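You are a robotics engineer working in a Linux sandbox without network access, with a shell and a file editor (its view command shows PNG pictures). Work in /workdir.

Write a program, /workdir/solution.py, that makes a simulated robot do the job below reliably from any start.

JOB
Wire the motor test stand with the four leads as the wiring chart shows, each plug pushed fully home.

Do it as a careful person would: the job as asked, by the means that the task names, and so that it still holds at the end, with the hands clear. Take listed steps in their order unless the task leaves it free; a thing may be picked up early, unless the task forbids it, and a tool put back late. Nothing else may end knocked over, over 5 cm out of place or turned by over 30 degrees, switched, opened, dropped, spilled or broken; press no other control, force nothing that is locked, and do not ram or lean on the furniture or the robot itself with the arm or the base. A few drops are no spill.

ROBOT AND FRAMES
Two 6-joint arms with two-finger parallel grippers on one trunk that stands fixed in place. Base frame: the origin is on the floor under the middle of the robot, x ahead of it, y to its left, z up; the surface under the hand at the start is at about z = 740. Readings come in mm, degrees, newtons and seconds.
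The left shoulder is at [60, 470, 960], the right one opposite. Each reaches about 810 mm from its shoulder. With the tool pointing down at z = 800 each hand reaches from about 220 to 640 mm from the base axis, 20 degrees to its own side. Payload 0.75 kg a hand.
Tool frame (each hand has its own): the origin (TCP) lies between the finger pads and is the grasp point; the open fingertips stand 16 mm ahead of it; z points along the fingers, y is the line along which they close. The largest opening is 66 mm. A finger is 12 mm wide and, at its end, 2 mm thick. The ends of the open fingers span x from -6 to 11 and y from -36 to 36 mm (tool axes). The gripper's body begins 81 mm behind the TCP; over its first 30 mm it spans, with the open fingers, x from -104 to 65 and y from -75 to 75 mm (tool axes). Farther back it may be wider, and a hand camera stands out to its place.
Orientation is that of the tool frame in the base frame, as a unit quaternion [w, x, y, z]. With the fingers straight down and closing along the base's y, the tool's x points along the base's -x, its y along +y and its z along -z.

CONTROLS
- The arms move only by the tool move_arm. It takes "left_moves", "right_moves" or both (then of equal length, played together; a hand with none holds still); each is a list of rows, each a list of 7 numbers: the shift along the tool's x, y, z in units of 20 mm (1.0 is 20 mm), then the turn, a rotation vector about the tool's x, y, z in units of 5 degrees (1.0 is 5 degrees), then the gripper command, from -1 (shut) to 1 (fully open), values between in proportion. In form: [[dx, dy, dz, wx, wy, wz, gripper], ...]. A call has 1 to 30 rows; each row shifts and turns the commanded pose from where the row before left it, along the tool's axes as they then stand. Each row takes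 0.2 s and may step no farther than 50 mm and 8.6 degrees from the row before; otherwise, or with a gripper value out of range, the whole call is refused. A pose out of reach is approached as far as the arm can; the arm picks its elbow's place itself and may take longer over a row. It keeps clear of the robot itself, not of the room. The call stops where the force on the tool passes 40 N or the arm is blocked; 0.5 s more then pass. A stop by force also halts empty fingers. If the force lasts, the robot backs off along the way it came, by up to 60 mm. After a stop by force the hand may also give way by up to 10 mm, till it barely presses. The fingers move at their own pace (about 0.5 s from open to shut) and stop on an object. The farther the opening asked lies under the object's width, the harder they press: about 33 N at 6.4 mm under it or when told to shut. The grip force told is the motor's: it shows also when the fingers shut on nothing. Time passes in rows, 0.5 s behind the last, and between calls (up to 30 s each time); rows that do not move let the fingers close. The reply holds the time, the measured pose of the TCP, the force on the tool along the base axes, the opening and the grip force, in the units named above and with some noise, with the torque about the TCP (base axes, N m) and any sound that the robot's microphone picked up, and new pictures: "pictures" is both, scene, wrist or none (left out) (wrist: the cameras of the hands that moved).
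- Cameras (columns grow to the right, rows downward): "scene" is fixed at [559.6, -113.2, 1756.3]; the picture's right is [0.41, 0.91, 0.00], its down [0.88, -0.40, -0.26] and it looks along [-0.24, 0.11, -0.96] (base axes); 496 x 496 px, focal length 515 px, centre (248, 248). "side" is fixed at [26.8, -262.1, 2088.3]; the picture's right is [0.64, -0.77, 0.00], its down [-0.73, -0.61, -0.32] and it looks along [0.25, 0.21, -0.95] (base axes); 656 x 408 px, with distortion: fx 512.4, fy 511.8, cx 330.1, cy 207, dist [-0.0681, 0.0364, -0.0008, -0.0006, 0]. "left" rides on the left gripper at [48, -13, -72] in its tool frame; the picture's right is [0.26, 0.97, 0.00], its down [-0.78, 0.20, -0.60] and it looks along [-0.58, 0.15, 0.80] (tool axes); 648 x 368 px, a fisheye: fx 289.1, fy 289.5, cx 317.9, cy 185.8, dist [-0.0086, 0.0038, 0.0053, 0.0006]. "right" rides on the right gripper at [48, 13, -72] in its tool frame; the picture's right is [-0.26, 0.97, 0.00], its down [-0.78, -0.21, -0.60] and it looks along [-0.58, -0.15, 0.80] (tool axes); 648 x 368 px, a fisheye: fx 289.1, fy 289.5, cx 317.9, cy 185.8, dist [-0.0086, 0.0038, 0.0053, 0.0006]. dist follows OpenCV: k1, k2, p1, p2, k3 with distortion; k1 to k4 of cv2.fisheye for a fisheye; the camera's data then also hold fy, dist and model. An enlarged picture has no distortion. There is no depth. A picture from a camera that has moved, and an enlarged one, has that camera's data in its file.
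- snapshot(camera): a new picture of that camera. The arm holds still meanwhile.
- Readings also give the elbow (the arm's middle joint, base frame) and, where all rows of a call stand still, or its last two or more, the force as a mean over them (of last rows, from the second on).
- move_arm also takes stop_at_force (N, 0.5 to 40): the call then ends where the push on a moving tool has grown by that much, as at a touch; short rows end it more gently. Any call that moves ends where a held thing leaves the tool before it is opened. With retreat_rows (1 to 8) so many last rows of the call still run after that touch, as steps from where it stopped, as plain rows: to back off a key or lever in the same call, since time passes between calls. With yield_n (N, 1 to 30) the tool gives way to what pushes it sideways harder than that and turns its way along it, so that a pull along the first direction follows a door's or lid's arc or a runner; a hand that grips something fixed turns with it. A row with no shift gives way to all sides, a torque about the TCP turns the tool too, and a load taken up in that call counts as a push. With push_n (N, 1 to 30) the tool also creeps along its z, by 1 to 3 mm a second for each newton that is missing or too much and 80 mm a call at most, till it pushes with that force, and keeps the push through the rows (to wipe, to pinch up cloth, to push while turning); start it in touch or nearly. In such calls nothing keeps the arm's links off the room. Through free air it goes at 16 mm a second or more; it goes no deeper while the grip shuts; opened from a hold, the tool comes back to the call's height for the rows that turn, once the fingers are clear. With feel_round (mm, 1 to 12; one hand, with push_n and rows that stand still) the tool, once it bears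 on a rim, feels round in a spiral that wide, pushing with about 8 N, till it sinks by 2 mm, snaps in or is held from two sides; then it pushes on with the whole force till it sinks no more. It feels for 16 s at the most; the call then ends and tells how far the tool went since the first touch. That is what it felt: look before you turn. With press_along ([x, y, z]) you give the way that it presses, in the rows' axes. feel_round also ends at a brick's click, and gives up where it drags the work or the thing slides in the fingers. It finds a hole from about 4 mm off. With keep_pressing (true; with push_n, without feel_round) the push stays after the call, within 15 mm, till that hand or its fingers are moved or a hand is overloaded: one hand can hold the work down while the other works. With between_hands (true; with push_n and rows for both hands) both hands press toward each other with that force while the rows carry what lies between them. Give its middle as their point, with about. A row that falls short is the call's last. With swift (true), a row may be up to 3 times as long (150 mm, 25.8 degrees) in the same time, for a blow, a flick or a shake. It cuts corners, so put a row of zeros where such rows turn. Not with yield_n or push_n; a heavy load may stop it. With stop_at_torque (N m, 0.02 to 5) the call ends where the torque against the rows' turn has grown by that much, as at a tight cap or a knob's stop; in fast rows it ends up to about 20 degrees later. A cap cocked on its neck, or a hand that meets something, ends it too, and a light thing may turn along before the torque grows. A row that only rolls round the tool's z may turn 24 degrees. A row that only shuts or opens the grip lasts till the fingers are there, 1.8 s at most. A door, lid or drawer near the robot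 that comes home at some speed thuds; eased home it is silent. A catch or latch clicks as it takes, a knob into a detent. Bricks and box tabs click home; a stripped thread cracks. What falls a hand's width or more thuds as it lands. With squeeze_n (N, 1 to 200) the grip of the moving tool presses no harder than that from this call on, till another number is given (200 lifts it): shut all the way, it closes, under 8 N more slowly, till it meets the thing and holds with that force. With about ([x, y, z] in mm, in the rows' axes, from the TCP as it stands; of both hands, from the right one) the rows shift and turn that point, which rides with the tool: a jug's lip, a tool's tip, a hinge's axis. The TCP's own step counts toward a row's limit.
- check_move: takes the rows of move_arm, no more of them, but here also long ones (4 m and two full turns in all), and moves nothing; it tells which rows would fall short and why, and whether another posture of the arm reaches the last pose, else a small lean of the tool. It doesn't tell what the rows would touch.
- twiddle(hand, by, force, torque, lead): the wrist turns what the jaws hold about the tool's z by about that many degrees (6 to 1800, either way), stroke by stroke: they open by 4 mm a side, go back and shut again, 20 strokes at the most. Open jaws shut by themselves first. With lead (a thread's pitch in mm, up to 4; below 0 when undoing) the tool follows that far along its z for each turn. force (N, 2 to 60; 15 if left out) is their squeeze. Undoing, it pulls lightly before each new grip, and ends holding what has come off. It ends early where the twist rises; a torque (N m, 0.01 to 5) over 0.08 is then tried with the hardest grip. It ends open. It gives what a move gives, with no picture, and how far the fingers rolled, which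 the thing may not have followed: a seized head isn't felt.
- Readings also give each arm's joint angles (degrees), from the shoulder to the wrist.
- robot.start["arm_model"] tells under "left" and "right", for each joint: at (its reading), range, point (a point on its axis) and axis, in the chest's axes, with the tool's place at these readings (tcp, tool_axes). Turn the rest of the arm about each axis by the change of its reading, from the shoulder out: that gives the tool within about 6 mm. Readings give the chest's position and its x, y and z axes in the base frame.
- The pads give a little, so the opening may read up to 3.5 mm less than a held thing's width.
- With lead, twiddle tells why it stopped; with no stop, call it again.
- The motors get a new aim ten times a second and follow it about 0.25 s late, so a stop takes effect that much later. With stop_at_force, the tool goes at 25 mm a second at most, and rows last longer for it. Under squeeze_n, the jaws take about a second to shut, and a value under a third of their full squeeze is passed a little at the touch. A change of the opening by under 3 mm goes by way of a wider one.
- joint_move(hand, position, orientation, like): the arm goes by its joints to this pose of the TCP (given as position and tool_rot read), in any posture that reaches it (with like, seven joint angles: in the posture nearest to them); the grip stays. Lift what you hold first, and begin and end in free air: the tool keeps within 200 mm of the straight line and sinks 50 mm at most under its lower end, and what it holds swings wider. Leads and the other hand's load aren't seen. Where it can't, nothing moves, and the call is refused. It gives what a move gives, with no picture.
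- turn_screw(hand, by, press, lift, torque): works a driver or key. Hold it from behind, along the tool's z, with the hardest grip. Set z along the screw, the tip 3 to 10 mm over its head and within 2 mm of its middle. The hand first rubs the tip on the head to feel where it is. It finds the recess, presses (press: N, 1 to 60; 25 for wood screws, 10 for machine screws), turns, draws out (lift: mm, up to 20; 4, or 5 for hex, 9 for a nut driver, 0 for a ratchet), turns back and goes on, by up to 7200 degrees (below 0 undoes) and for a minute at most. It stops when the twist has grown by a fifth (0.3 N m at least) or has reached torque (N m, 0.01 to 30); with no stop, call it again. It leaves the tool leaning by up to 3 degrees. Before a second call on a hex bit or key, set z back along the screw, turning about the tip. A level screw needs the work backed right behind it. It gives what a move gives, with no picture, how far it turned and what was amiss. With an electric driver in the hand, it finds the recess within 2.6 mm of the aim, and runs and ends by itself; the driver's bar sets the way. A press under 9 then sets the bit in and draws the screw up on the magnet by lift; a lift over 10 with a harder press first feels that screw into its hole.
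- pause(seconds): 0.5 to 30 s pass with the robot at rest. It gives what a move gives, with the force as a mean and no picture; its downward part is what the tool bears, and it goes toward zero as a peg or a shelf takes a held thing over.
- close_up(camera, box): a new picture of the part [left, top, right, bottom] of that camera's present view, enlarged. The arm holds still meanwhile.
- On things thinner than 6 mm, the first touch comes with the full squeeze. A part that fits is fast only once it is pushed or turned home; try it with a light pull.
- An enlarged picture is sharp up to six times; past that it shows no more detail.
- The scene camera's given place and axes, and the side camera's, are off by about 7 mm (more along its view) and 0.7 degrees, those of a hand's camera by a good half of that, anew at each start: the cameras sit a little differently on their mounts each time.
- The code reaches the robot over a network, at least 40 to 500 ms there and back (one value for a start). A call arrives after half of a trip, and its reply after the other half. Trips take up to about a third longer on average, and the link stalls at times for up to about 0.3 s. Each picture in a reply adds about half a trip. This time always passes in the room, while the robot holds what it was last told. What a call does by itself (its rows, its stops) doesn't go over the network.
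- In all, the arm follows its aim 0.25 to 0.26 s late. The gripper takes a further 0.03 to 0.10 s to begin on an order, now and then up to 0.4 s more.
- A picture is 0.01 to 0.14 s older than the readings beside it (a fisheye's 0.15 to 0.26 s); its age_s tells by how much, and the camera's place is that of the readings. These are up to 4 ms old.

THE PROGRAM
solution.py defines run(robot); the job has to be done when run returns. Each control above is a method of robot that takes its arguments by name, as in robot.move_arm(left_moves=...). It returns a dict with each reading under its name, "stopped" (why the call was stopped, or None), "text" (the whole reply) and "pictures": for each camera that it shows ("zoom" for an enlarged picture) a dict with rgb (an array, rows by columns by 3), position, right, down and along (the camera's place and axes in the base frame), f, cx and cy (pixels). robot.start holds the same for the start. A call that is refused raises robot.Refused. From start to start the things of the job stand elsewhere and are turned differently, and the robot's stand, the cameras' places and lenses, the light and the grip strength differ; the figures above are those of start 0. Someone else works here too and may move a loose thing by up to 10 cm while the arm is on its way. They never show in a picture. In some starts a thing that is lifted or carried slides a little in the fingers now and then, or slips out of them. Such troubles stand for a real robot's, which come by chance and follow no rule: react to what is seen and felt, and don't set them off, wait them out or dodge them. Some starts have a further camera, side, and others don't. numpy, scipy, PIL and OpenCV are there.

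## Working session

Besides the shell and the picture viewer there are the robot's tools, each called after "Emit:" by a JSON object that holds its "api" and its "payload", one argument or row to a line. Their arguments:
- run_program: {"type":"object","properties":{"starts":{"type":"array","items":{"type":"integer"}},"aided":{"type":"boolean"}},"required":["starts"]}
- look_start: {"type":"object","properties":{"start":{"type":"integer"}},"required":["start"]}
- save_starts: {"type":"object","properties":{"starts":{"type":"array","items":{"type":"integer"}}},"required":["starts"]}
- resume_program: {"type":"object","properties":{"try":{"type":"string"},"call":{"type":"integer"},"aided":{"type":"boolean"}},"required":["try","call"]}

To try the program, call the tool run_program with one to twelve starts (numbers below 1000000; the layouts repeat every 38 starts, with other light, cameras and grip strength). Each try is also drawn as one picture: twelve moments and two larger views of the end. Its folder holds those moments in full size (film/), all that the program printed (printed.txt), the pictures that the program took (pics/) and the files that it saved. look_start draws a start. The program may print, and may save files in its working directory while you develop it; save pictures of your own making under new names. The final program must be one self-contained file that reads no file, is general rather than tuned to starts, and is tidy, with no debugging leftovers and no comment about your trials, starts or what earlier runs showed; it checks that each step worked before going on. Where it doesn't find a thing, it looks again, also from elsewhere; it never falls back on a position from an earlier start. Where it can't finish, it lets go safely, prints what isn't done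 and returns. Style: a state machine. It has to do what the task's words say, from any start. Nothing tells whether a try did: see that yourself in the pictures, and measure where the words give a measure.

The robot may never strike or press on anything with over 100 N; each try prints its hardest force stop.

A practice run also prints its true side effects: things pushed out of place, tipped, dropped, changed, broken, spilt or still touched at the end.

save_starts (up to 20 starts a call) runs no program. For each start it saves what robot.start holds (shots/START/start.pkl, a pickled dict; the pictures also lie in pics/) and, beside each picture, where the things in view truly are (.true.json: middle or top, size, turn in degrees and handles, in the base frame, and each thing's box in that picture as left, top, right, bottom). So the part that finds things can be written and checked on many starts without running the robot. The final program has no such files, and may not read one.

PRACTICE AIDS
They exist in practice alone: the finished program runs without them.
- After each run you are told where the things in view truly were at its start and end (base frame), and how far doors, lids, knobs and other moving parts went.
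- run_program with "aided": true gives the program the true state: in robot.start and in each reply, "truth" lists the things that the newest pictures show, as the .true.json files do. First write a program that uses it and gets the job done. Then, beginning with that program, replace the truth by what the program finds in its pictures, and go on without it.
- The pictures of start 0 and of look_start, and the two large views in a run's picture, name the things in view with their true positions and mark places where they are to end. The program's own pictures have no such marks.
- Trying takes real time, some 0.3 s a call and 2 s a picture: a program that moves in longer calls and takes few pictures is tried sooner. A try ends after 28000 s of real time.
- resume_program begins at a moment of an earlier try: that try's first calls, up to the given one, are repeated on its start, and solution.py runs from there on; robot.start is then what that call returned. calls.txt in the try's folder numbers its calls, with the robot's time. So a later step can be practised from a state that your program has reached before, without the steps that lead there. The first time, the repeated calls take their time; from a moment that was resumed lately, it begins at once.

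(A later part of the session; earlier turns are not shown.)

View /workdir/v/a.png

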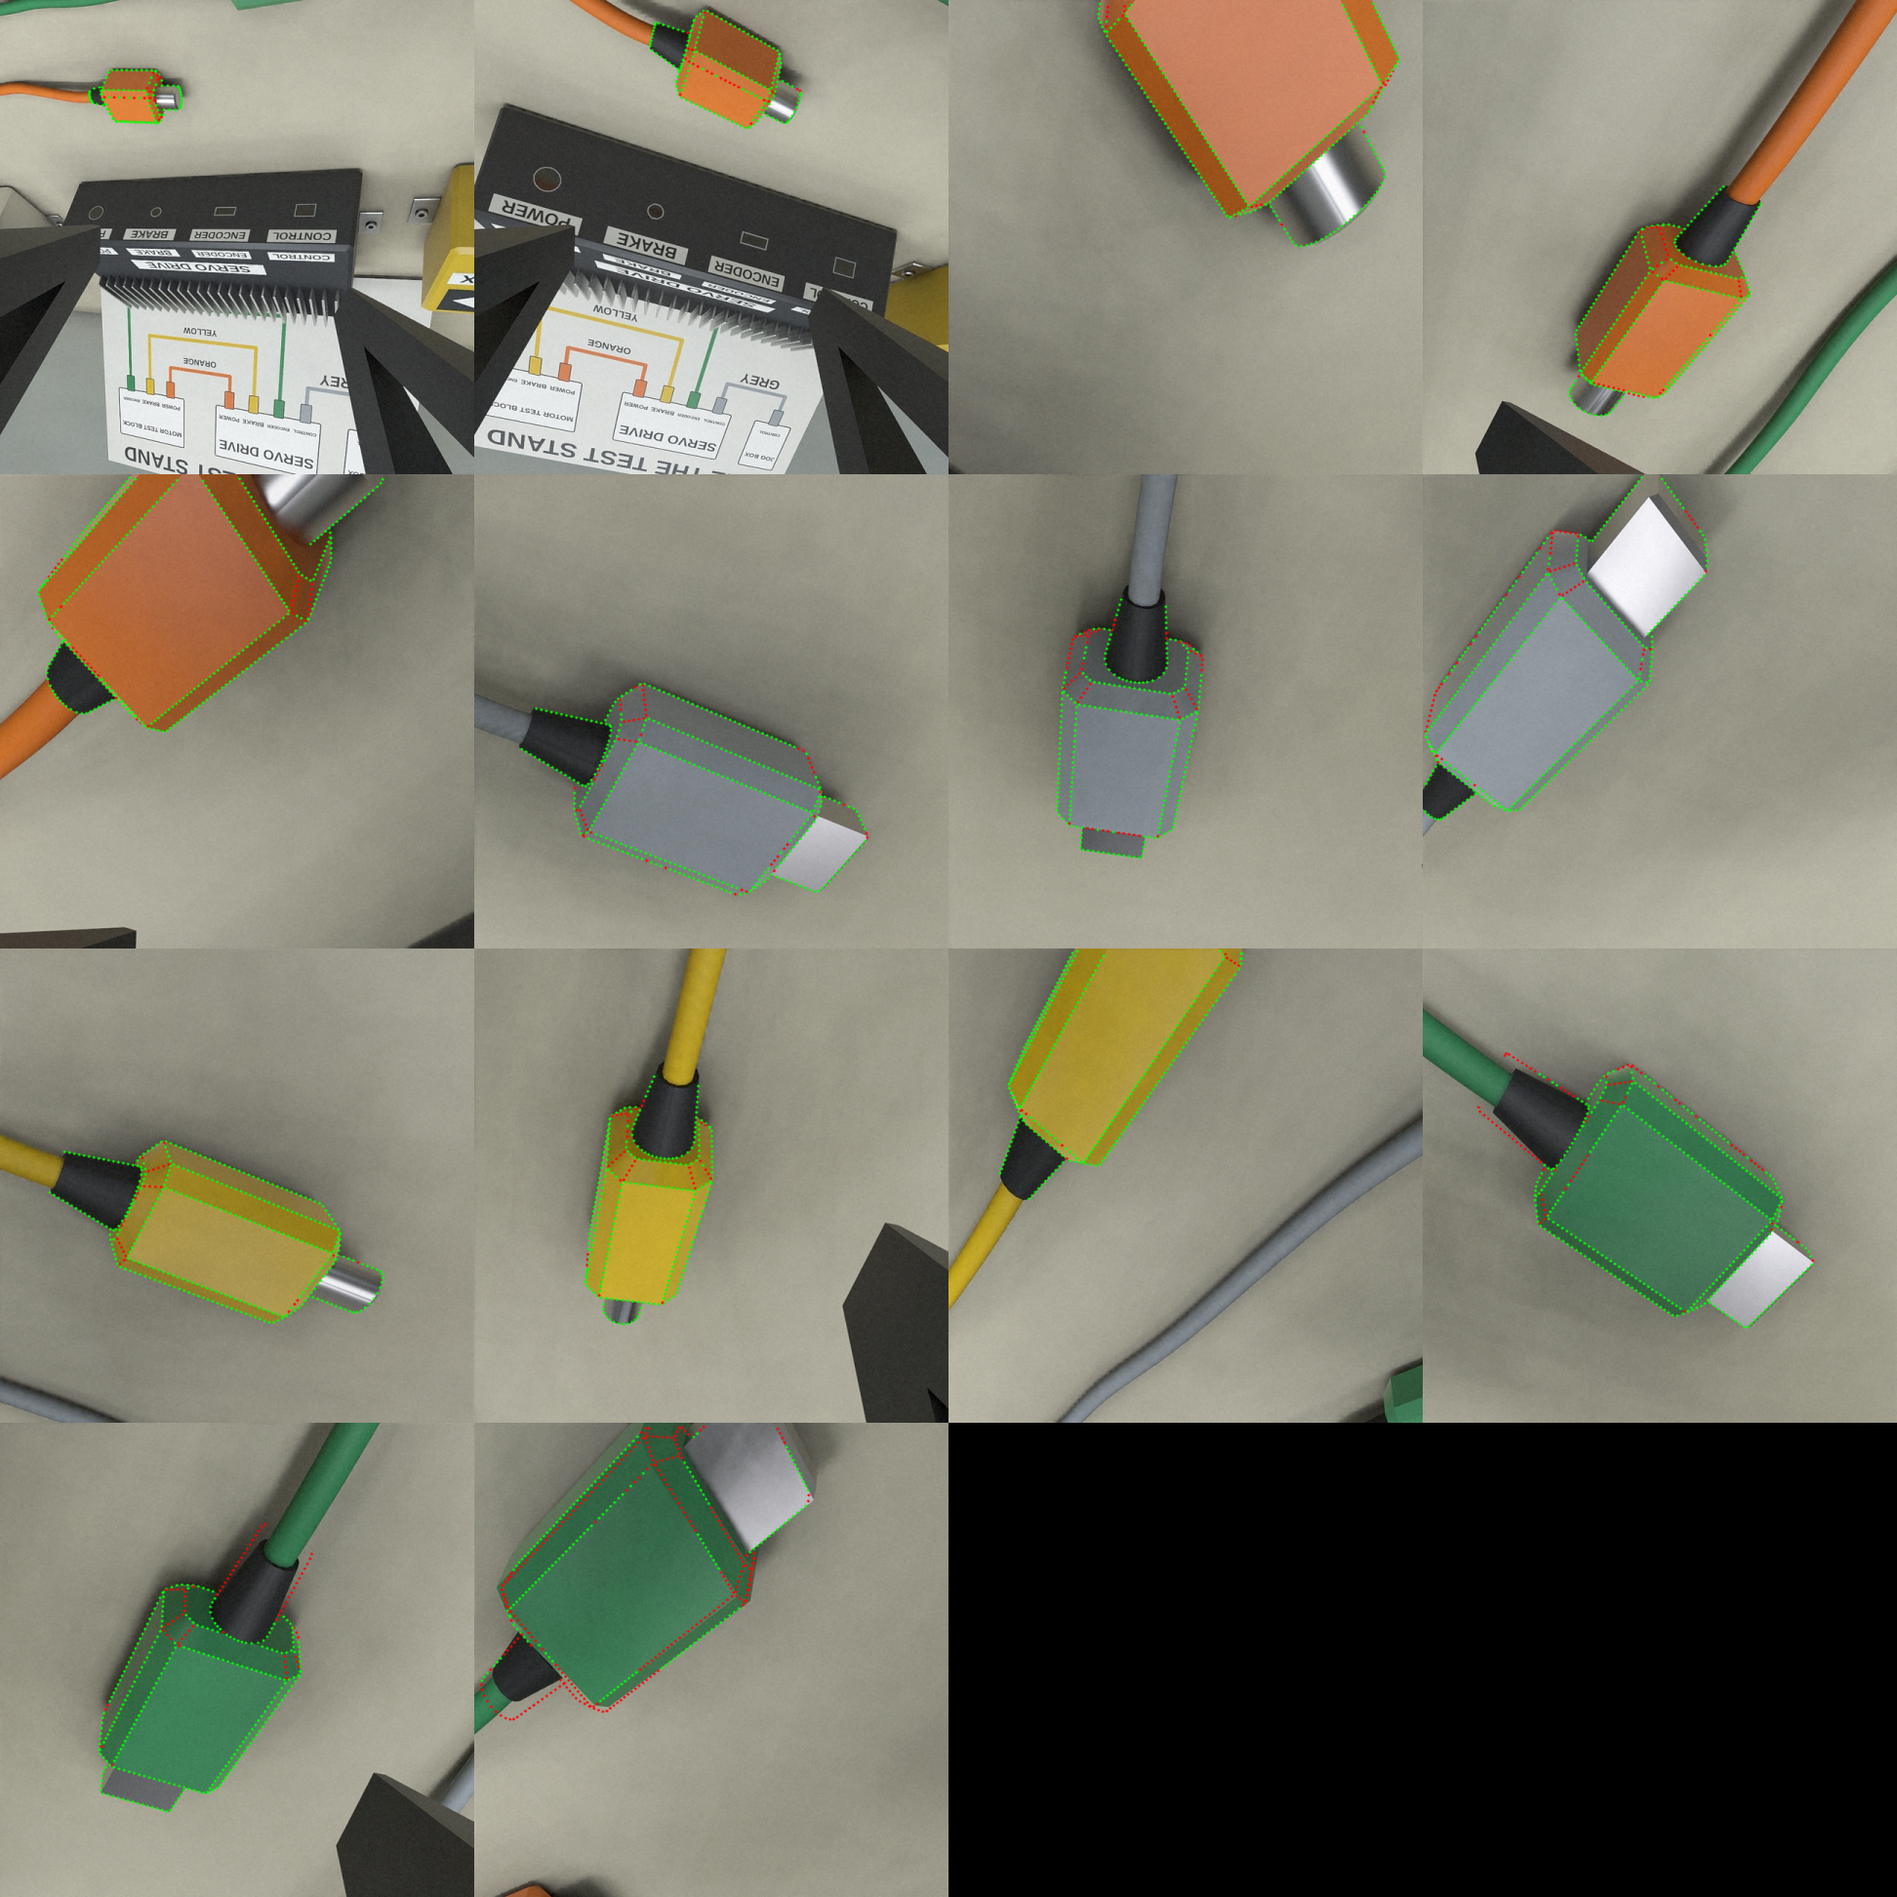

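```bash
cd /workdir; ls; ls parts runs; cat parts/p1_geometry.py parts/p3_fit.py
```

```text
base.py
calplug.py
geo.py
kin.py
mont.py
parts
pics
runs
shots
solution.py
start0
v
parts:
p1_geometry.py
p3_fit.py

runs:
003_start9
004_start9
005_start9
006_start1
006_start9
007_start1
007_start9
008_start4
"""Wires the motor test stand: four leads, eight plugs, each pushed fully home.

The arms' readings are only roughly true, so all fine work is guided by the hand cameras: edge
models of the fingers, plugs and devices are fitted to enlarged pictures. Lengths are in mm and
angles in degrees; a pose is a 4 x 4 matrix.
"""
import itertools
from dataclasses import dataclass, field

import cv2
import numpy as np
from scipy.spatial import ConvexHull
from scipy.spatial.transform import Rotation

# ---------------------------------------------------------------------------- geometry

X, Y, Z = np.eye(3)
inv = np.linalg.inv
norm = np.linalg.norm


def pose(shift=(0, 0, 0), turn=(0, 0, 0)):
    """The pose with this origin and this rotation vector."""
    result = np.eye(4)
    result[:3, :3] = cv2.Rodrigues(np.radians(np.array(turn, float)))[0]
    result[:3, 3] = shift
    return result


def turn_of(frame):
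    return Rotation.from_matrix(frame[:3, :3]).as_rotvec(degrees=True)


def heading(frame):
    """The direction of a pose's x axis, seen from above."""
    return np.degrees(np.arctan2(frame[1, 0], frame[0, 0]))


def place(frame, points):
    return np.asarray(points, float) @ frame[:3, :3].T + frame[:3, 3]


def moved(frame, shift):
    """The pose, shifted along the base's axes."""
    return pose(shift) @ frame


def unit(vectors):
    return vectors / np.maximum(norm(vectors, axis=-1, keepdims=True), 1e-9)


def wrapped(angle):
    return (angle + 180) % 360 - 180


def corners(*spans):
    return np.array(list(itertools.product(*spans)), float)


class Solid:
    """A convex body, with its faces' planes and its edges."""

    def __init__(self, points):
        self.points = np.array(points, float)
        hull = ConvexHull(self.points)
        self.planes = np.unique(hull.equations.round(5), axis=0)
        edges = [(np.intersect1d(hull.simplices[i], hull.simplices[j]), (i, j))
                 for i, others in enumerate(hull.neighbors) for j in others
                 if i < j and hull.equations[i, :3] @ hull.equations[j, :3] < 0.9995]
        self.edges = self.points[np.array([ends for ends, _ in edges])]
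        self.edge_faces = hull.equations[np.array([faces for _, faces in edges]), :3]

    def hides(self, eye, points, margin=0.0):
        """Which points lie behind the body, grown by the margin, as seen from the eye."""
        start = self.planes[:, :3] @ eye + self.planes[:, 3] - margin
        rate = (points - eye) @ self.planes[:, :3].T
        crossing = -start / np.where(np.abs(rate) < 1e-9, 1e-9, rate)
        enters = np.where(rate < 0, crossing, 0).max(axis=1)
        leaves = np.where(rate >= 0, crossing, 1).min(axis=1)
        return np.maximum(enters, 0) < np.minimum(leaves, 1)

    def seen_edges(self, eye):
        """The edges on the outline (the body lies on the side of edge x sight line), and the creases."""
        sight = self.edges[:, 0] - eye
        facing = (np.einsum("efk,ek->ef", self.edge_faces, sight) < 0).sum(axis=1)
        outline = self.edges[facing == 1].copy()
        side = np.cross(outline[:, 1] - outline[:, 0], outline[:, 0] - eye)
        wrong = np.einsum("ek,ek->e", side, self.points.mean(axis=0) - outline[:, 0]) < 0
        outline[wrong] = outline[wrong, ::-1]
        return outline, self.edges[facing == 2]


def octagon(width, height, chamfer):
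    y, z = width / 2, height / 2
    quarter = [(y, z - chamfer), (y - chamfer, z)]
    return np.array([(a * p, b * q) for a, b in corners((-1, 1), (-1, 1)) for p, q in quarter])


def outline_of(size, sides=24):
    """A circle (one number: its diameter) or a rectangle (two numbers), counterclockwise."""
    if len(size) == 2:
        return np.array([(1, 1), (-1, 1), (-1, -1), (1, -1)]) * np.array(size) / 2
    angles = np.arange(sides) * 2 * np.pi / sides
    return np.c_[np.cos(angles), np.sin(angles)] * size[0] / 2


def loft(*sections):
    """The convex body through these (x, cross-section) pairs."""
    return Solid(np.concatenate([np.c_[np.full(len(shape), x), shape] for x, shape in sections]))


def loop(points):
    """The edges of a closed polygon."""
    return np.stack([points, np.roll(points, -1, axis=0)], axis=1)


# ---------------------------------------------------------------------------- pictures

BRIGHT, DARK, EITHER, RIM, CREASE = range(5)
"""Kinds of edge: brighter or darker inside, of unknown contrast, and a plug's outline or crease."""


class Picture:
    """An enlarged picture from a hand camera, with the pose of the tool that took it."""

    def __init__(self, data, tool, mount, opening, white):
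        self.rgb = data["rgb"].astype(np.float32)
        self.f, self.centre = data["f"], np.array([data["cx"], data["cy"]]) - 0.5
        self.tool, self.camera, self.opening, self.white = tool, tool @ mount, opening, white
        self.eye = self.camera[:3, 3]
        smooth = cv2.GaussianBlur(self.rgb, (0, 0), 1.0)
        self.slopes = [cv2.Sobel(smooth, cv2.CV_32F, *axis) / 8 for axis in ((1, 0), (0, 1))]
        self.noise = max(0.15, 1.5 * float(np.median(np.abs(self.slopes[0].mean(axis=2)))))
        self.colours = cv2.GaussianBlur(self.rgb, (0, 0), 1.3)

    def project(self, points):
        local = (points - self.eye) @ self.camera[:3, :3]
        return self.f * local[..., :2] / np.maximum(local[..., 2:], 1.0) + self.centre

    def shows(self, points, border=3):
        pixels = self.project(points)
        ahead = (points - self.eye) @ self.camera[:3, 2] > 5
        return ahead & (pixels >= border).all(axis=-1) & (pixels < len(self.rgb) - border).all(axis=-1)

    def scale_at(self, point):
        """Pixels to a millimetre at this point."""
        return self.f / max((point - self.eye) @ self.camera[:3, 2], 1.0)

    def fingers(self, margin):
        """The hand's own fingers, as things that hide others."""
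        return [(FINGERS[side], self.tool @ pose(side * Y * self.opening / 2), margin) for side in (-1, 1)]

    def hidden(self, points, screens):
        """Which points lie behind any of the screens: (solid, its pose, margin)."""
        result = np.zeros(len(points), bool)
        for solid, frame, margin in screens:
            back = inv(frame)
            result |= solid.hides(place(back, self.eye), place(back, points), margin)
        return result

    def lead_mask(self, colour):
        return colour_mask(self.colours, self.white, colour)


def sample(image, pixels):
    pixels = pixels.astype(np.float32)
    return cv2.remap(image, pixels[..., 0], pixels[..., 1], cv2.INTER_LINEAR, borderMode=cv2.BORDER_REPLICATE)


def colour_mask(rgb, white, colour):
    """How well each pixel has a lead's colour (0 to 1), judged against the table's colour."""
    relative = (rgb + 4) / (white + 4)
    red, blue = np.log(relative[..., 0] / relative[..., 1]), np.log(relative[..., 2] / relative[..., 1])
    level = relative.max(axis=-1)
    tests = {
        "orange": [(red - 0.24) / 0.08, (red + 0.25 * blue + 0.0) / 0.08, (level - 0.26) / 0.06],
        "yellow": [(-blue - 0.3) / 0.1, (-0.25 * blue - red + 0.04) / 0.08, (red + 0.18) / 0.08, (level - 0.26) / 0.06],
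        "green": [(-red - 0.27) / 0.1, (-blue + 0.02) / 0.06, (level - 0.17) / 0.05],
        "grey": [(blue - red - 0.13) / 0.07, (blue - 0.06) / 0.05, (red + 0.28) / 0.08, (level - 0.33) / 0.08],
    }[colour]
    return np.clip(0.5 + 0.5 * np.min(tests, axis=0), 0, 1).astype(np.float32)


@dataclass
class Marks:
    """Points along a model's visible edges, with each edge's inward direction in the picture."""
    points: np.ndarray
    pixels: np.ndarray
    inward: np.ndarray
    kinds: np.ndarray


def marks_of(picture, frame, groups, spacing):
    """Spreads marks over groups of edges: (edges in the model's axes, kind, screens)."""
    found = []
    for edges, kind, screens in groups:
        ends = place(frame, edges)
        span = np.diff(picture.project(ends), axis=1)[:, 0]
        counts = np.clip(np.round(norm(span, axis=1) / spacing), 0, 60).astype(int)
        counts[norm(span, axis=1) > spacing / 4] = np.maximum(counts, 1)[norm(span, axis=1) > spacing / 4]
        which = np.repeat(np.arange(len(ends)), counts)
        share = (np.arange(len(which)) - np.repeat(np.cumsum(counts) - counts, counts) + 0.5) / counts[which]
        points = ends[which, 0] + share[:, None] * (ends[which, 1] - ends[which, 0])
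        along = unit(picture.project(points + 0.1 * unit(ends[which, 1] - ends[which, 0])) - picture.project(points))
        keep = picture.shows(points) & ~picture.hidden(points, screens)
        found.append((points[keep], (along[:, ::-1] * (1, -1))[keep], np.full(keep.sum(), kind)))
    points, inward, kinds = (np.concatenate(part) for part in zip(*found))
    return Marks(points, picture.project(points), inward, kinds)


def edge_strength(picture, marks, pixels):
    """How strongly the picture shows each mark's kind of edge at these pixels (marks x places x 2)."""
    dx, dy = (sample(slope, pixels) for slope in picture.slopes)
    nx, ny = marks.inward[:, 0, None, None], marks.inward[:, 1, None, None]
    across, along = dx * nx + dy * ny, dx * ny - dy * nx
    sign = np.select([marks.kinds == BRIGHT, marks.kinds == DARK], [1, -1], 0)[:, None]
    strength = np.where(sign != 0, sign * across.mean(axis=2), np.sqrt((across ** 2).mean(axis=2)))
    return strength, np.sqrt((along ** 2).mean(axis=2))


def edges_near(picture, marks, reach, mask):
    """The edges that each mark could belong to: their offsets along its inward direction, and weights."""
    steps = np.arange(-reach - 1, reach + 2.0)
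    line = marks.pixels[:, None] + steps[None, :, None] * marks.inward[:, None]
    tangent = marks.inward[:, None, ::-1] * (1, -1)
    strength, skew = np.mean([edge_strength(picture, marks, line + k * tangent) for k in (-2.5, 0, 2.5)], axis=0)
    before, middle, after = strength[:, :-2], strength[:, 1:-1], strength[:, 2:]
    peak = (middle > before) & (middle >= after)
    offsets = steps[1:-1] + np.where(peak, 0.5 * (after - before) / np.maximum(2 * middle - before - after, 1e-6), 0)
    clear = np.maximum(middle - skew[:, 1:-1] - picture.noise, 0)
    weights = peak * clear / (clear + 4 * picture.noise)
    if mask is not None:
        inner, outer = (sample(mask, line[:, 1:-1] + k * marks.inward[:, None]) for k in (3, -3))
        weights *= np.where((marks.kinds == RIM)[:, None], np.clip(1.5 * (inner - outer) + 0.05 * inner, 0, 1), 1)
        weights *= np.where((marks.kinds == CREASE)[:, None], np.maximum(inner, outer), 1)
    return offsets, weights


@dataclass
class Fit:
    """A fitted pose, with the marks used and how far each was confirmed by an edge (0 to 1)."""
    frame: np.ndarray
    marks: Marks
    confirmed: np.ndarray
    cost: float = 0.0

    def share(self, *kinds):
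        chosen = np.isin(self.marks.kinds, kinds) if kinds else np.ones(len(self.confirmed), bool)
        return float(self.confirmed[chosen].mean()) if chosen.sum() >= 6 else 0.0


def fit_edges(picture, model, start, expected, pivot, spread, reaches, mask=None):
    """Fits a model's pose to a picture's edges, beginning at the pose start.

    model(picture, frame, reach) gives the groups of edges. The pose is held near the expected one:
    spread says how far it may be shifted along, and turned about, the axes of the pose pivot.
    """
    frame, back, stiffness = start, inv(pivot), 1 / np.array(spread, float) ** 2
    for reach in reaches:
        marks = marks_of(picture, frame, model(picture, frame, reach), 7)
        if len(marks.points) < 12:
            return Fit(frame, marks, np.zeros(len(marks.points)))
        offsets, weights = edges_near(picture, marks, reach, mask)
        nudges = [pivot @ pose(row[:3], row[3:]) @ back for row in 0.01 * np.eye(6)]
        rates = np.stack([((picture.project(place(nudge, marks.points)) - marks.pixels) * marks.inward).sum(axis=1)
                          for nudge in nudges], axis=1) / 0.01
        change = back @ frame @ inv(expected) @ pivot
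        so_far, step = np.r_[change[:3, 3], turn_of(change)], np.zeros(6)
        for width in np.geomspace(reach / 2, max(reach / 6, 0.7), 8):
            pull = weights * np.exp(-0.5 * ((offsets - (rates @ step)[:, None]) / width) ** 2)
            total = pull.sum(axis=1)
            goal, trust = (pull * offsets).sum(axis=1) / (total + 1e-9), total / (total + 0.15)
            weighted = rates.T * trust / (1 + 0.2 * width ** 2)
            step = np.linalg.solve(weighted @ rates + np.diag(stiffness), weighted @ goal - stiffness * so_far)
        frame = pivot @ pose(step[:3], step[3:]) @ back @ frame
    near = np.abs(offsets - (rates @ step)[:, None]) < 1.3
    return Fit(frame, marks, np.clip(3 * (weights * near).max(axis=1), 0, 1), float((so_far + step) ** 2 @ stiffness))
```

```bash
cd /workdir; cat base.py kin.py geo.py calplug.py mont.py solution.py
```

```text
import numpy as np, time, pickle, os, sys
import cv2
from scipy.spatial.transform import Rotation as Rot
np.set_printoptions(precision=2,suppress=True,linewidth=160)
def q2R(q): return Rot.from_quat([q[1],q[2],q[3],q[0]]).as_matrix()
def rv(v): return Rot.from_rotvec(v,degrees=True).as_matrix()
def lg(R): return Rot.from_matrix(R).as_rotvec(degrees=True)
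DOWN=np.array([[-1.,0,0],[0,1,0],[0,0,-1]])
def ori(yaw,tilt=0): return rv([0,0,yaw])@rv([0,-tilt,0])@DOWN
class Arm:
    def __init__(s,robot,side):
        s.robot=robot; s.side=side; s.read(robot.start); s.cp=s.p.copy(); s.cR=s.R.copy(); s.g=1.0; s.log=[]
    def read(s,r):
        s.r=r; s.p=np.array(r[s.side+'_position'],float); s.R=q2R(r[s.side+'_tool_rot']); s.F=np.array(r[s.side+'_contact_force']); s.q=np.array(r[s.side+'_joint angles'])
    def rows(s,p,R,step=25,astep=7,g=None,hold=0):
        if g is not None: s.g=g
        w=lg(s.cR.T@R); n=int(max(1,np.ceil(np.linalg.norm(p-s.cp)/step),np.ceil(np.linalg.norm(w)/astep)))
        rows=[]
        for i in range(n):
            Ri=s.cR@rv(w*i/n)
            rows.append([*(Ri.T@(p-s.cp)/n/20),*(w/n/5),s.g])
        rows+= [[0,0,0,0,0,0,s.g]]*hold
        return [[float(x) for x in r] for r in rows]
    def go(s,p,R=None,step=25,astep=7,g=None,hold=0,**kw):
        p=np.array(p,float); R=s.cR if R is None else R
        rows=s.rows(p,R,step,astep,g,hold)
        for i in range(0,len(rows),30):
            r=s.robot.move_arm(**{s.side+'_moves':rows[i:i+30]},**kw)
        s.cp=p; s.cR=R; s.read(r)
        print(s.side,'cmd',p,'err',s.p-p,lg(s.R@R.T),'F',s.F,'q',s.q,'w',r[s.side+'_gripper_width'],r['stopped'],'t',r['clock'])
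        return r
    def zoom(s,box,tag=''):
        r=s.robot.close_up(camera=s.side,box=box)
        z=r['pictures']['zoom']; LOG.append(dict(z,tag=tag,side=s.side,p=s.p.copy(),R=s.R.copy(),q=s.q.copy(),cp=s.cp.copy(),cR=s.cR.copy(),truth=r.get('truth'),w=s.r[s.side+'_gripper_width']))
        return z
LOG=[]
def save(): pickle.dump(LOG,open('log.pkl','wb'))
def camR(c): return np.array([c['right'],c['down'],c['along']]).T
class Eye:
    def __init__(s,arm):
        c=arm.robot.start['pictures'][arm.side]; s.c=c; s.arm=arm
        s.R=arm.R.T@camR(c); s.t=arm.R.T@(c['position']-arm.p)
    def px(s,P):
        a=s.arm; X=((np.array(P,float)-a.p)@a.R-s.t)@s.R
        r=np.hypot(X[:,0],X[:,1]); th=np.arctan2(r,X[:,2]); k=s.c['dist']
        td=th*(1+k[0]*th**2+k[1]*th**4+k[2]*th**6+k[3]*th**8)
        return np.c_[s.c['f']*td*X[:,0]/r+s.c['cx'],s.c['fy']*td*X[:,1]/r+s.c['cy']]
    def look(s,p,rad,tag=''):
        P=np.array(p)+rad*np.r_[np.eye(3),-np.eye(3)]
        u=s.px(P); lo=np.clip(u.min(0),0,[640,360]); hi=np.clip(u.max(0),8,[648,368])
        return s.arm.zoom([int(lo[0]),int(lo[1]),int(hi[0]),int(hi[1])],tag)
import numpy as np
from scipy.spatial.transform import Rotation as Rot
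class Kin:
    J=[0,1,3,4,5,6]
    def __init__(s,start,side):
        m=start['arm_model'][side]
        s.at=np.array(m['at'])[s.J]; s.lim=np.array(m['range'])[s.J]
        s.pt=np.array(m['point'])[s.J]+start['chest position']; s.ax=np.array(m['axis'])[s.J]; s.ax/=np.linalg.norm(s.ax,axis=1)[:,None]
        s.tcp=np.array(m['tcp'])+start['chest position']; s.R0=Rot.from_matrix(np.array(m['tool_axes']).T).as_matrix()
    def fk(s,q):
        Rs=Rot.from_rotvec(s.ax*(np.array(q)-s.at)[:,None],degrees=True).as_matrix()
        R=np.eye(3); t=np.zeros(3); A=[];P=[]
        for Ri,p,a in zip(Rs,s.pt,s.ax):
            A.append(R@a); P.append(R@p+t)
            t=t+R@(p-Ri@p); R=R@Ri
        p=R@s.tcp+t; A=np.array(A)
        return p,R@s.R0,np.r_[np.cross(A,p-np.array(P)).T*np.pi/180,A.T]
    def ik(s,p,R,q):
        q=np.array(q,float)
        for i in range(40):
            pp,RR,J=s.fk(q); e=np.r_[p-pp,Rot.from_matrix(R@RR.T).as_rotvec(degrees=True)]
            if np.abs(e).max()<1e-3: break
            d=np.linalg.solve(J.T@J+1e-3*np.eye(6),J.T@e); q+=d*min(1,15/np.abs(d).max())
        return q
from base import *
from mont import mont
def load(run): return pickle.load(open(f'runs/{run}/log.pkl','rb'))
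def ray(c,u):
    u=np.atleast_2d(u).astype(float)
    return np.c_[(u[:,0]+.5-c['cx'])/c['f'],(u[:,1]+.5-c['cy'])/c['f'],np.ones(len(u))]@camR(c).T
def onz(c,u,z=740):
    d=ray(c,u); return c['position']+d*((z-c['position'][2])/d[:,2])[:,None]
def proj(c,P):
    X=(np.array(P)-c['position'])@camR(c)
    return np.stack([c['f']*X[...,0]/X[...,2]+c['cx']-.5,c['f']*X[...,1]/X[...,2]+c['cy']-.5],-1)
def rect(c,o,ex,ey,xr,yr,s=4,grid=10):
    xs=np.arange(xr[0],xr[1],np.sign(xr[1]-xr[0])/s); ys=np.arange(yr[0],yr[1],np.sign(yr[1]-yr[0])/s)
    X,Y=np.meshgrid(xs,ys); P=o+X[...,None]*ex+Y[...,None]*ey
    u=proj(c,P).astype(np.float32)
    im=cv2.remap(c['rgb'][...,::-1].copy(),u[...,0],u[...,1],cv2.INTER_CUBIC)
    im=(255*(im/255.)**0.7).astype(np.uint8)
    if grid:
        for i,x in enumerate(xs):
            if abs(x/grid-round(x/grid))<1e-6: im[::4,i]=(0,255,0); cv2.putText(im,str(round(x)),(i-8,10),0,.35,(0,0,255))
        for i,x in enumerate(ys):
            if abs(x/grid-round(x/grid))<1e-6: im[i,::4]=(0,255,0); cv2.putText(im,str(round(x)),(0,i),0,.35,(0,0,255))
    return im
import pickle,sys
exec(open('parts/p1_geometry.py').read()); exec(open('parts/p3_fit.py').read())
from mont import mont
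from scipy.optimize import least_squares
np.set_printoptions(precision=2,suppress=True,linewidth=160)
def campose(c):
    T=np.eye(4); T[:3,:3]=Rotation.from_matrix(np.array([c['right'],c['down'],c['along']]).T).as_matrix(); T[:3,3]=c['position']; return T
def draw(pic,marks,conf=None,s=1):
    im=(255*(pic.rgb[...,::-1]/255)**.8).astype(np.uint8).copy()
    for i,p in enumerate(marks.pixels):
        cv2.circle(im,(int(p[0]*16),int(p[1]*16)),20,(0,255,0) if conf is None or conf[i]>.5 else (0,0,255),-1,cv2.LINE_AA,4)
    return im
def solids(d,rnd):
    W,H,c,Lb,e,ei,tw,th,Lt,tc,b0,b1,Lbt,c2=d
    body=loft((0,octagon(W-2*ei,H-2*ei,c2)),(-e,octagon(W,H,c)),(-Lb+e,octagon(W,H,c)),(-Lb,octagon(W-2*ei,H-2*ei,c2)))
    sz=np.array([tw] if rnd else [tw,th])
    tip=loft((0,outline_of(sz)),(Lt-tc,outline_of(sz)),(Lt,outline_of(sz-2*tc)))
    boot=loft((-Lb,outline_of([b0])),(-Lb-Lbt,outline_of([b1])))
    return body,tip,boot
def mk(d,rnd):
    body,tip,boot=solids(d,rnd)
    cable=loft((-d[3]-d[12],outline_of([7])),(-d[3]-d[12]-25,outline_of([12])))
    def model(pic,frame,reach):
        eye=place(inv(frame),pic.eye); o,c=body.seen_edges(eye)
        g=[(o,RIM,[(boot,frame,.4),(tip,frame,.2),(cable,frame,0)])]
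        if reach<10:
            g.append((c,CREASE,[(boot,frame,.4),(tip,frame,.2),(cable,frame,0)]))
        if reach<17:
            g.append((tip.seen_edges(eye)[0],EITHER,[(body,frame,.3)]))
            g.append((boot.seen_edges(eye)[0],DARK,[(body,frame,-.3),(cable,frame,0)]))
        return g
    return model
if __name__=='__main__':
    L=pickle.load(open('runs/005_start9/log.pkl','rb'))
    white=np.median(L[0]['rgb'][:100,:200].reshape(-1,3),0)
    D={'orange':[21,21,2.5,34,2,2,12,12,12,.5,11,8,13,2],'grey':[21,17,2.5,34,2,2,13,9,11,.5,10,7,13,2],'yellow':[16,16,2.5,34,2,2,7.5,7.5,12,.5,10,7,13,2],'green':[23,14,2.5,34,2,2,15,6,11,.5,10,7,13,2]}
    yaw={'orange':82,'grey':100,'yellow':101,'green':88}
    ims=[];P={}
    for col in D:
        rnd=col in('orange','yellow'); d=np.array(D[col],float); pics=[];T=[]
        for i,c in enumerate(L):
            if c['tag']==col+' plug' or (col=='orange' and i in(3,5)):
                pic=Picture(c,campose(c),np.eye(4),66,white); m=pic.lead_mask(col)
                dt=cv2.distanceTransform(np.pad((m>.5).astype(np.uint8),1),cv2.DIST_L2,5)[1:-1,1:-1]; v,u=np.nonzero(dt>.85*dt.max())
                r=pic.camera[:3,:3]@np.r_[(np.array([u.mean(),v.mean()])-pic.centre)/pic.f,1]; p=pic.eye+r*(749-pic.eye[2])/r[2]
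                best=None
                for dx in(-8,0,8):
                  for dz in (-8,0,8):
                    C=pose(p+unit(r)*dz,[0,0,yaw[col]])@pose([dx,0,0]); T0=C@pose([17,0,0])
                    f=fit_edges(pic,mk(d,rnd),T0,T0,C,[20,20,20,5,5,10],[60,40,25,16,9,5],m)
                    if best is None or f.confirmed.sum()>best.confirmed.sum(): best=f
                pics.append((pic,m)); T.append(best.frame)
        for it in range(5):
            obs=[]
            for k,(pic,m) in enumerate(pics):
                f=fit_edges(pic,mk(d,rnd),T[k],T[k],T[k],[20,20,20,5,5,10],[9,9 if it<2 else 5],m); T[k]=f.frame
                M=marks_of(pic,T[k],mk(d,rnd)(pic,T[k],5),7); off,w=edges_near(pic,M,9 if it<3 else 4,m)
                sc=w*np.exp(-.5*(off/(5 if it<3 else 2))**2); j=sc.argmax(1); ok=sc.max(1)>.15
                # each mark as a mix of two model vertices
                S=solids(d,rnd); V=np.concatenate([s.points for s in S]); loc=place(inv(T[k]),M.points)
                E=np.concatenate([s.edges for s in S]); idx=np.array([[np.argmin(norm(V-p,axis=1)) for p in e] for e in E])
                dirs=E[:,1]-E[:,0]; t=np.clip(((loc[:,None]-E[:,0])*dirs).sum(2)/(dirs**2).sum(1),0,1); dist=norm(E[:,0]+t[...,None]*dirs-loc[:,None],axis=2); e=dist.argmin(1)
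                obs.append((idx[e][ok],t[np.arange(len(e)),e][ok],(M.pixels+off[np.arange(len(j)),j][:,None]*M.inward)[ok],M.inward[ok]))
                if it==4: ims.append(cv2.resize(draw(pic,f.marks,f.confirmed),(486,486),interpolation=cv2.INTER_AREA)); print('  ',round(f.share(),2),T[k][:3,3],turn_of(pose(turn=[0,0,-heading(T[k])])@T[k]))
            def res(x):
                dd=x[:14]; V=np.concatenate([s.points for s in solids(dd,rnd)]); r=[]
                for k,(idx,t,px,n) in enumerate(obs):
                    e=x[14+6*k:20+6*k]; Pp=place(T[k]@pose(e[:3],e[3:]),V[idx[:,0]]*(1-t[:,None])+V[idx[:,1]]*t[:,None])
                    r.append(((pics[k][0].project(Pp)-px)*n).sum(1))
                return np.concatenate(r+[[(dd[0]-D[col][0])*300],(dd-D[col])*.3])
            s=least_squares(res,np.r_[d,np.zeros(6*len(T))],loss='soft_l1',max_nfev=12); d=s.x[:14]
            for k in range(len(T)): e=s.x[14+6*k:20+6*k]; T[k]=T[k]@pose(e[:3],e[3:])
        print(col,'W,H,c,Lb,e,ei,tw,th,Lt,tc,b0,b1,Lbt,c2',d,np.median(abs(s.fun)))
    mont(ims,4,'v/a.png')
import cv2, numpy as np, sys
def mont(ims, cols, out, labels=None):
    h=max(i.shape[0] for i in ims); w=max(i.shape[1] for i in ims)
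    rows=(len(ims)+cols-1)//cols
    M=np.zeros((rows*h,cols*w,3),np.uint8)
    for k,i in enumerate(ims):
        i=i.copy()
        if i.ndim==2: i=cv2.cvtColor(i,cv2.COLOR_GRAY2BGR)
        if labels: cv2.putText(i,str(labels[k]),(4,16),0,0.55,(0,0,255),2)
        M[k//cols*h:k//cols*h+i.shape[0],k%cols*w:k%cols*w+i.shape[1]]=i
    cv2.imwrite(out,M)
import numpy as np, time, pickle, os, sys
import cv2
from scipy.spatial.transform import Rotation as Rot
np.set_printoptions(precision=2,suppress=True,linewidth=160)
def q2R(q): return Rot.from_quat([q[1],q[2],q[3],q[0]]).as_matrix()
def rv(v): return Rot.from_rotvec(v,degrees=True).as_matrix()
def lg(R): return Rot.from_matrix(R).as_rotvec(degrees=True)
DOWN=np.array([[-1.,0,0],[0,1,0],[0,0,-1]])
def ori(yaw,tilt=0): return rv([0,0,yaw])@rv([0,-tilt,0])@DOWN
class Arm:
    def __init__(s,robot,side):
        s.robot=robot; s.side=side; s.read(robot.start); s.cp=s.p.copy(); s.cR=s.R.copy(); s.g=1.0; s.log=[]
    def read(s,r):
        s.r=r; s.p=np.array(r[s.side+'_position'],float); s.R=q2R(r[s.side+'_tool_rot']); s.F=np.array(r[s.side+'_contact_force']); s.q=np.array(r[s.side+'_joint angles'])
    def rows(s,p,R,step=25,astep=7,g=None,hold=0):
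        if g is not None: s.g=g
        w=lg(s.cR.T@R); n=int(max(1,np.ceil(np.linalg.norm(p-s.cp)/step),np.ceil(np.linalg.norm(w)/astep)))
        rows=[]
        for i in range(n):
            Ri=s.cR@rv(w*i/n)
            rows.append([*(Ri.T@(p-s.cp)/n/20),*(w/n/5),s.g])
        rows+= [[0,0,0,0,0,0,s.g]]*hold
        return [[float(x) for x in r] for r in rows]
    def go(s,p,R=None,step=25,astep=7,g=None,hold=0,**kw):
        p=np.array(p,float); R=s.cR if R is None else R
        rows=s.rows(p,R,step,astep,g,hold)
        for i in range(0,len(rows),30):
            r=s.robot.move_arm(**{s.side+'_moves':rows[i:i+30]},**kw)
        s.cp=p; s.cR=R; s.read(r)
        print(s.side,'cmd',p,'err',s.p-p,lg(s.R@R.T),'F',s.F,'q',s.q,'w',r[s.side+'_gripper_width'],r['stopped'],'t',r['clock'])
        return r
    def zoom(s,box,tag=''):
        r=s.robot.close_up(camera=s.side,box=box)
        z=r['pictures']['zoom']; LOG.append(dict(z,tag=tag,side=s.side,p=s.p.copy(),R=s.R.copy(),q=s.q.copy(),cp=s.cp.copy(),cR=s.cR.copy(),truth=r.get('truth'),w=s.r[s.side+'_gripper_width']))
        return z
LOG=[]
def save(): pickle.dump(LOG,open('log.pkl','wb'))
def camR(c): return np.array([c['right'],c['down'],c['along']]).T
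class Eye:
    def __init__(s,arm):
        c=arm.robot.start['pictures'][arm.side]; s.c=c; s.arm=arm
        s.R=arm.R.T@camR(c); s.t=arm.R.T@(c['position']-arm.p)
    def px(s,P):
        a=s.arm; X=((np.array(P,float)-a.p)@a.R-s.t)@s.R
        r=np.hypot(X[:,0],X[:,1]); th=np.arctan2(r,X[:,2]); k=s.c['dist']
        td=th*(1+k[0]*th**2+k[1]*th**4+k[2]*th**6+k[3]*th**8)
        return np.c_[s.c['f']*td*X[:,0]/r+s.c['cx'],s.c['fy']*td*X[:,1]/r+s.c['cy']]
    def look(s,p,rad,tag=''):
        P=np.array(p)+rad*np.r_[np.eye(3),-np.eye(3)]
        u=s.px(P); lo=np.clip(u.min(0),0,[640,360]); hi=np.clip(u.max(0),8,[648,368])
        return s.arm.zoom([int(lo[0]),int(lo[1]),int(hi[0]),int(hi[1])],tag)
import numpy as np
from scipy.spatial.transform import Rotation as Rot
class Kin:
    J=[0,1,3,4,5,6]
    def __init__(s,start,side):
        m=start['arm_model'][side]
        s.at=np.array(m['at'])[s.J]; s.lim=np.array(m['range'])[s.J]
        s.pt=np.array(m['point'])[s.J]+start['chest position']; s.ax=np.array(m['axis'])[s.J]; s.ax/=np.linalg.norm(s.ax,axis=1)[:,None]
        s.tcp=np.array(m['tcp'])+start['chest position']; s.R0=Rot.from_matrix(np.array(m['tool_axes']).T).as_matrix()
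    def fk(s,q):
        Rs=Rot.from_rotvec(s.ax*(np.array(q)-s.at)[:,None],degrees=True).as_matrix()
        R=np.eye(3); t=np.zeros(3); A=[];P=[]
        for Ri,p,a in zip(Rs,s.pt,s.ax):
            A.append(R@a); P.append(R@p+t)
            t=t+R@(p-Ri@p); R=R@Ri
        p=R@s.tcp+t; A=np.array(A)
        return p,R@s.R0,np.r_[np.cross(A,p-np.array(P)).T*np.pi/180,A.T]
    def ik(s,p,R,q):
        q=np.array(q,float)
        for i in range(40):
            pp,RR,J=s.fk(q); e=np.r_[p-pp,Rot.from_matrix(R@RR.T).as_rotvec(degrees=True)]
            if np.abs(e).max()<1e-3: break
            d=np.linalg.solve(J.T@J+1e-3*np.eye(6),J.T@e); q+=d*min(1,15/np.abs(d).max())
        return q
import re
def chk(A,poses):
    rows=[]; cp,cR=A.cp,A.cR
    for p,R in poses:
        rows.append([float(x) for x in [*(cR.T@(p-cp)/20),*(lg(cR.T@R)/5),A.g]]); cp=p; cR=R
    return A.robot.check_move(**{A.side+'_moves':rows})['text']
def run(robot):
    A=Arm(robot,'left'); B=Arm(robot,'right'); K=Kin(robot.start,'left')
    B.go([330,-330,1000],ori(0))
    A.go([330,250,950],ori(0)); A.go([400,120,850],ori(0,25))
    for k in range(14):
        A.read(robot.pause(seconds=0.5)); print('pause',A.p-A.cp,A.q,A.r['clock'])
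    for k in range(14):
        A.read(robot.move_arm(left_moves=[[0,0,0,0,0,0,1]])); print('zero',A.p-A.cp,A.q,A.r['clock'])
    A.go([330,250,900],ori(0))
    for yaw,tilt,roll in [(90,0,0),(90,15,0),(90,30,0),(90,15,15),(90,15,30),(-90,15,0),(-90,30,0),(0,0,0),(0,25,0),(0,-20,0),(70,20,0),(110,20,0)]:
        out=[]
        for y in [50,150,250,350,450]:
            R=rv([0,roll,0])@ori(yaw,tilt)
            t=chk(A,[(np.array([330.,y,850]),R)]+[(np.array([x,y,758.]),R) for x in range(400,130,-10)])
            m=re.search(r'row (\d+): ([^;]*); short by ([\d.]+)',t)
            rr=re.search(r'short: rows? ([^(]*)',t)
            out.append((y,rr.group(1) if rr else t[:40],m.group(2)[-14:] if m else ''))
        print(yaw,tilt,roll,out)
    print(t)
```

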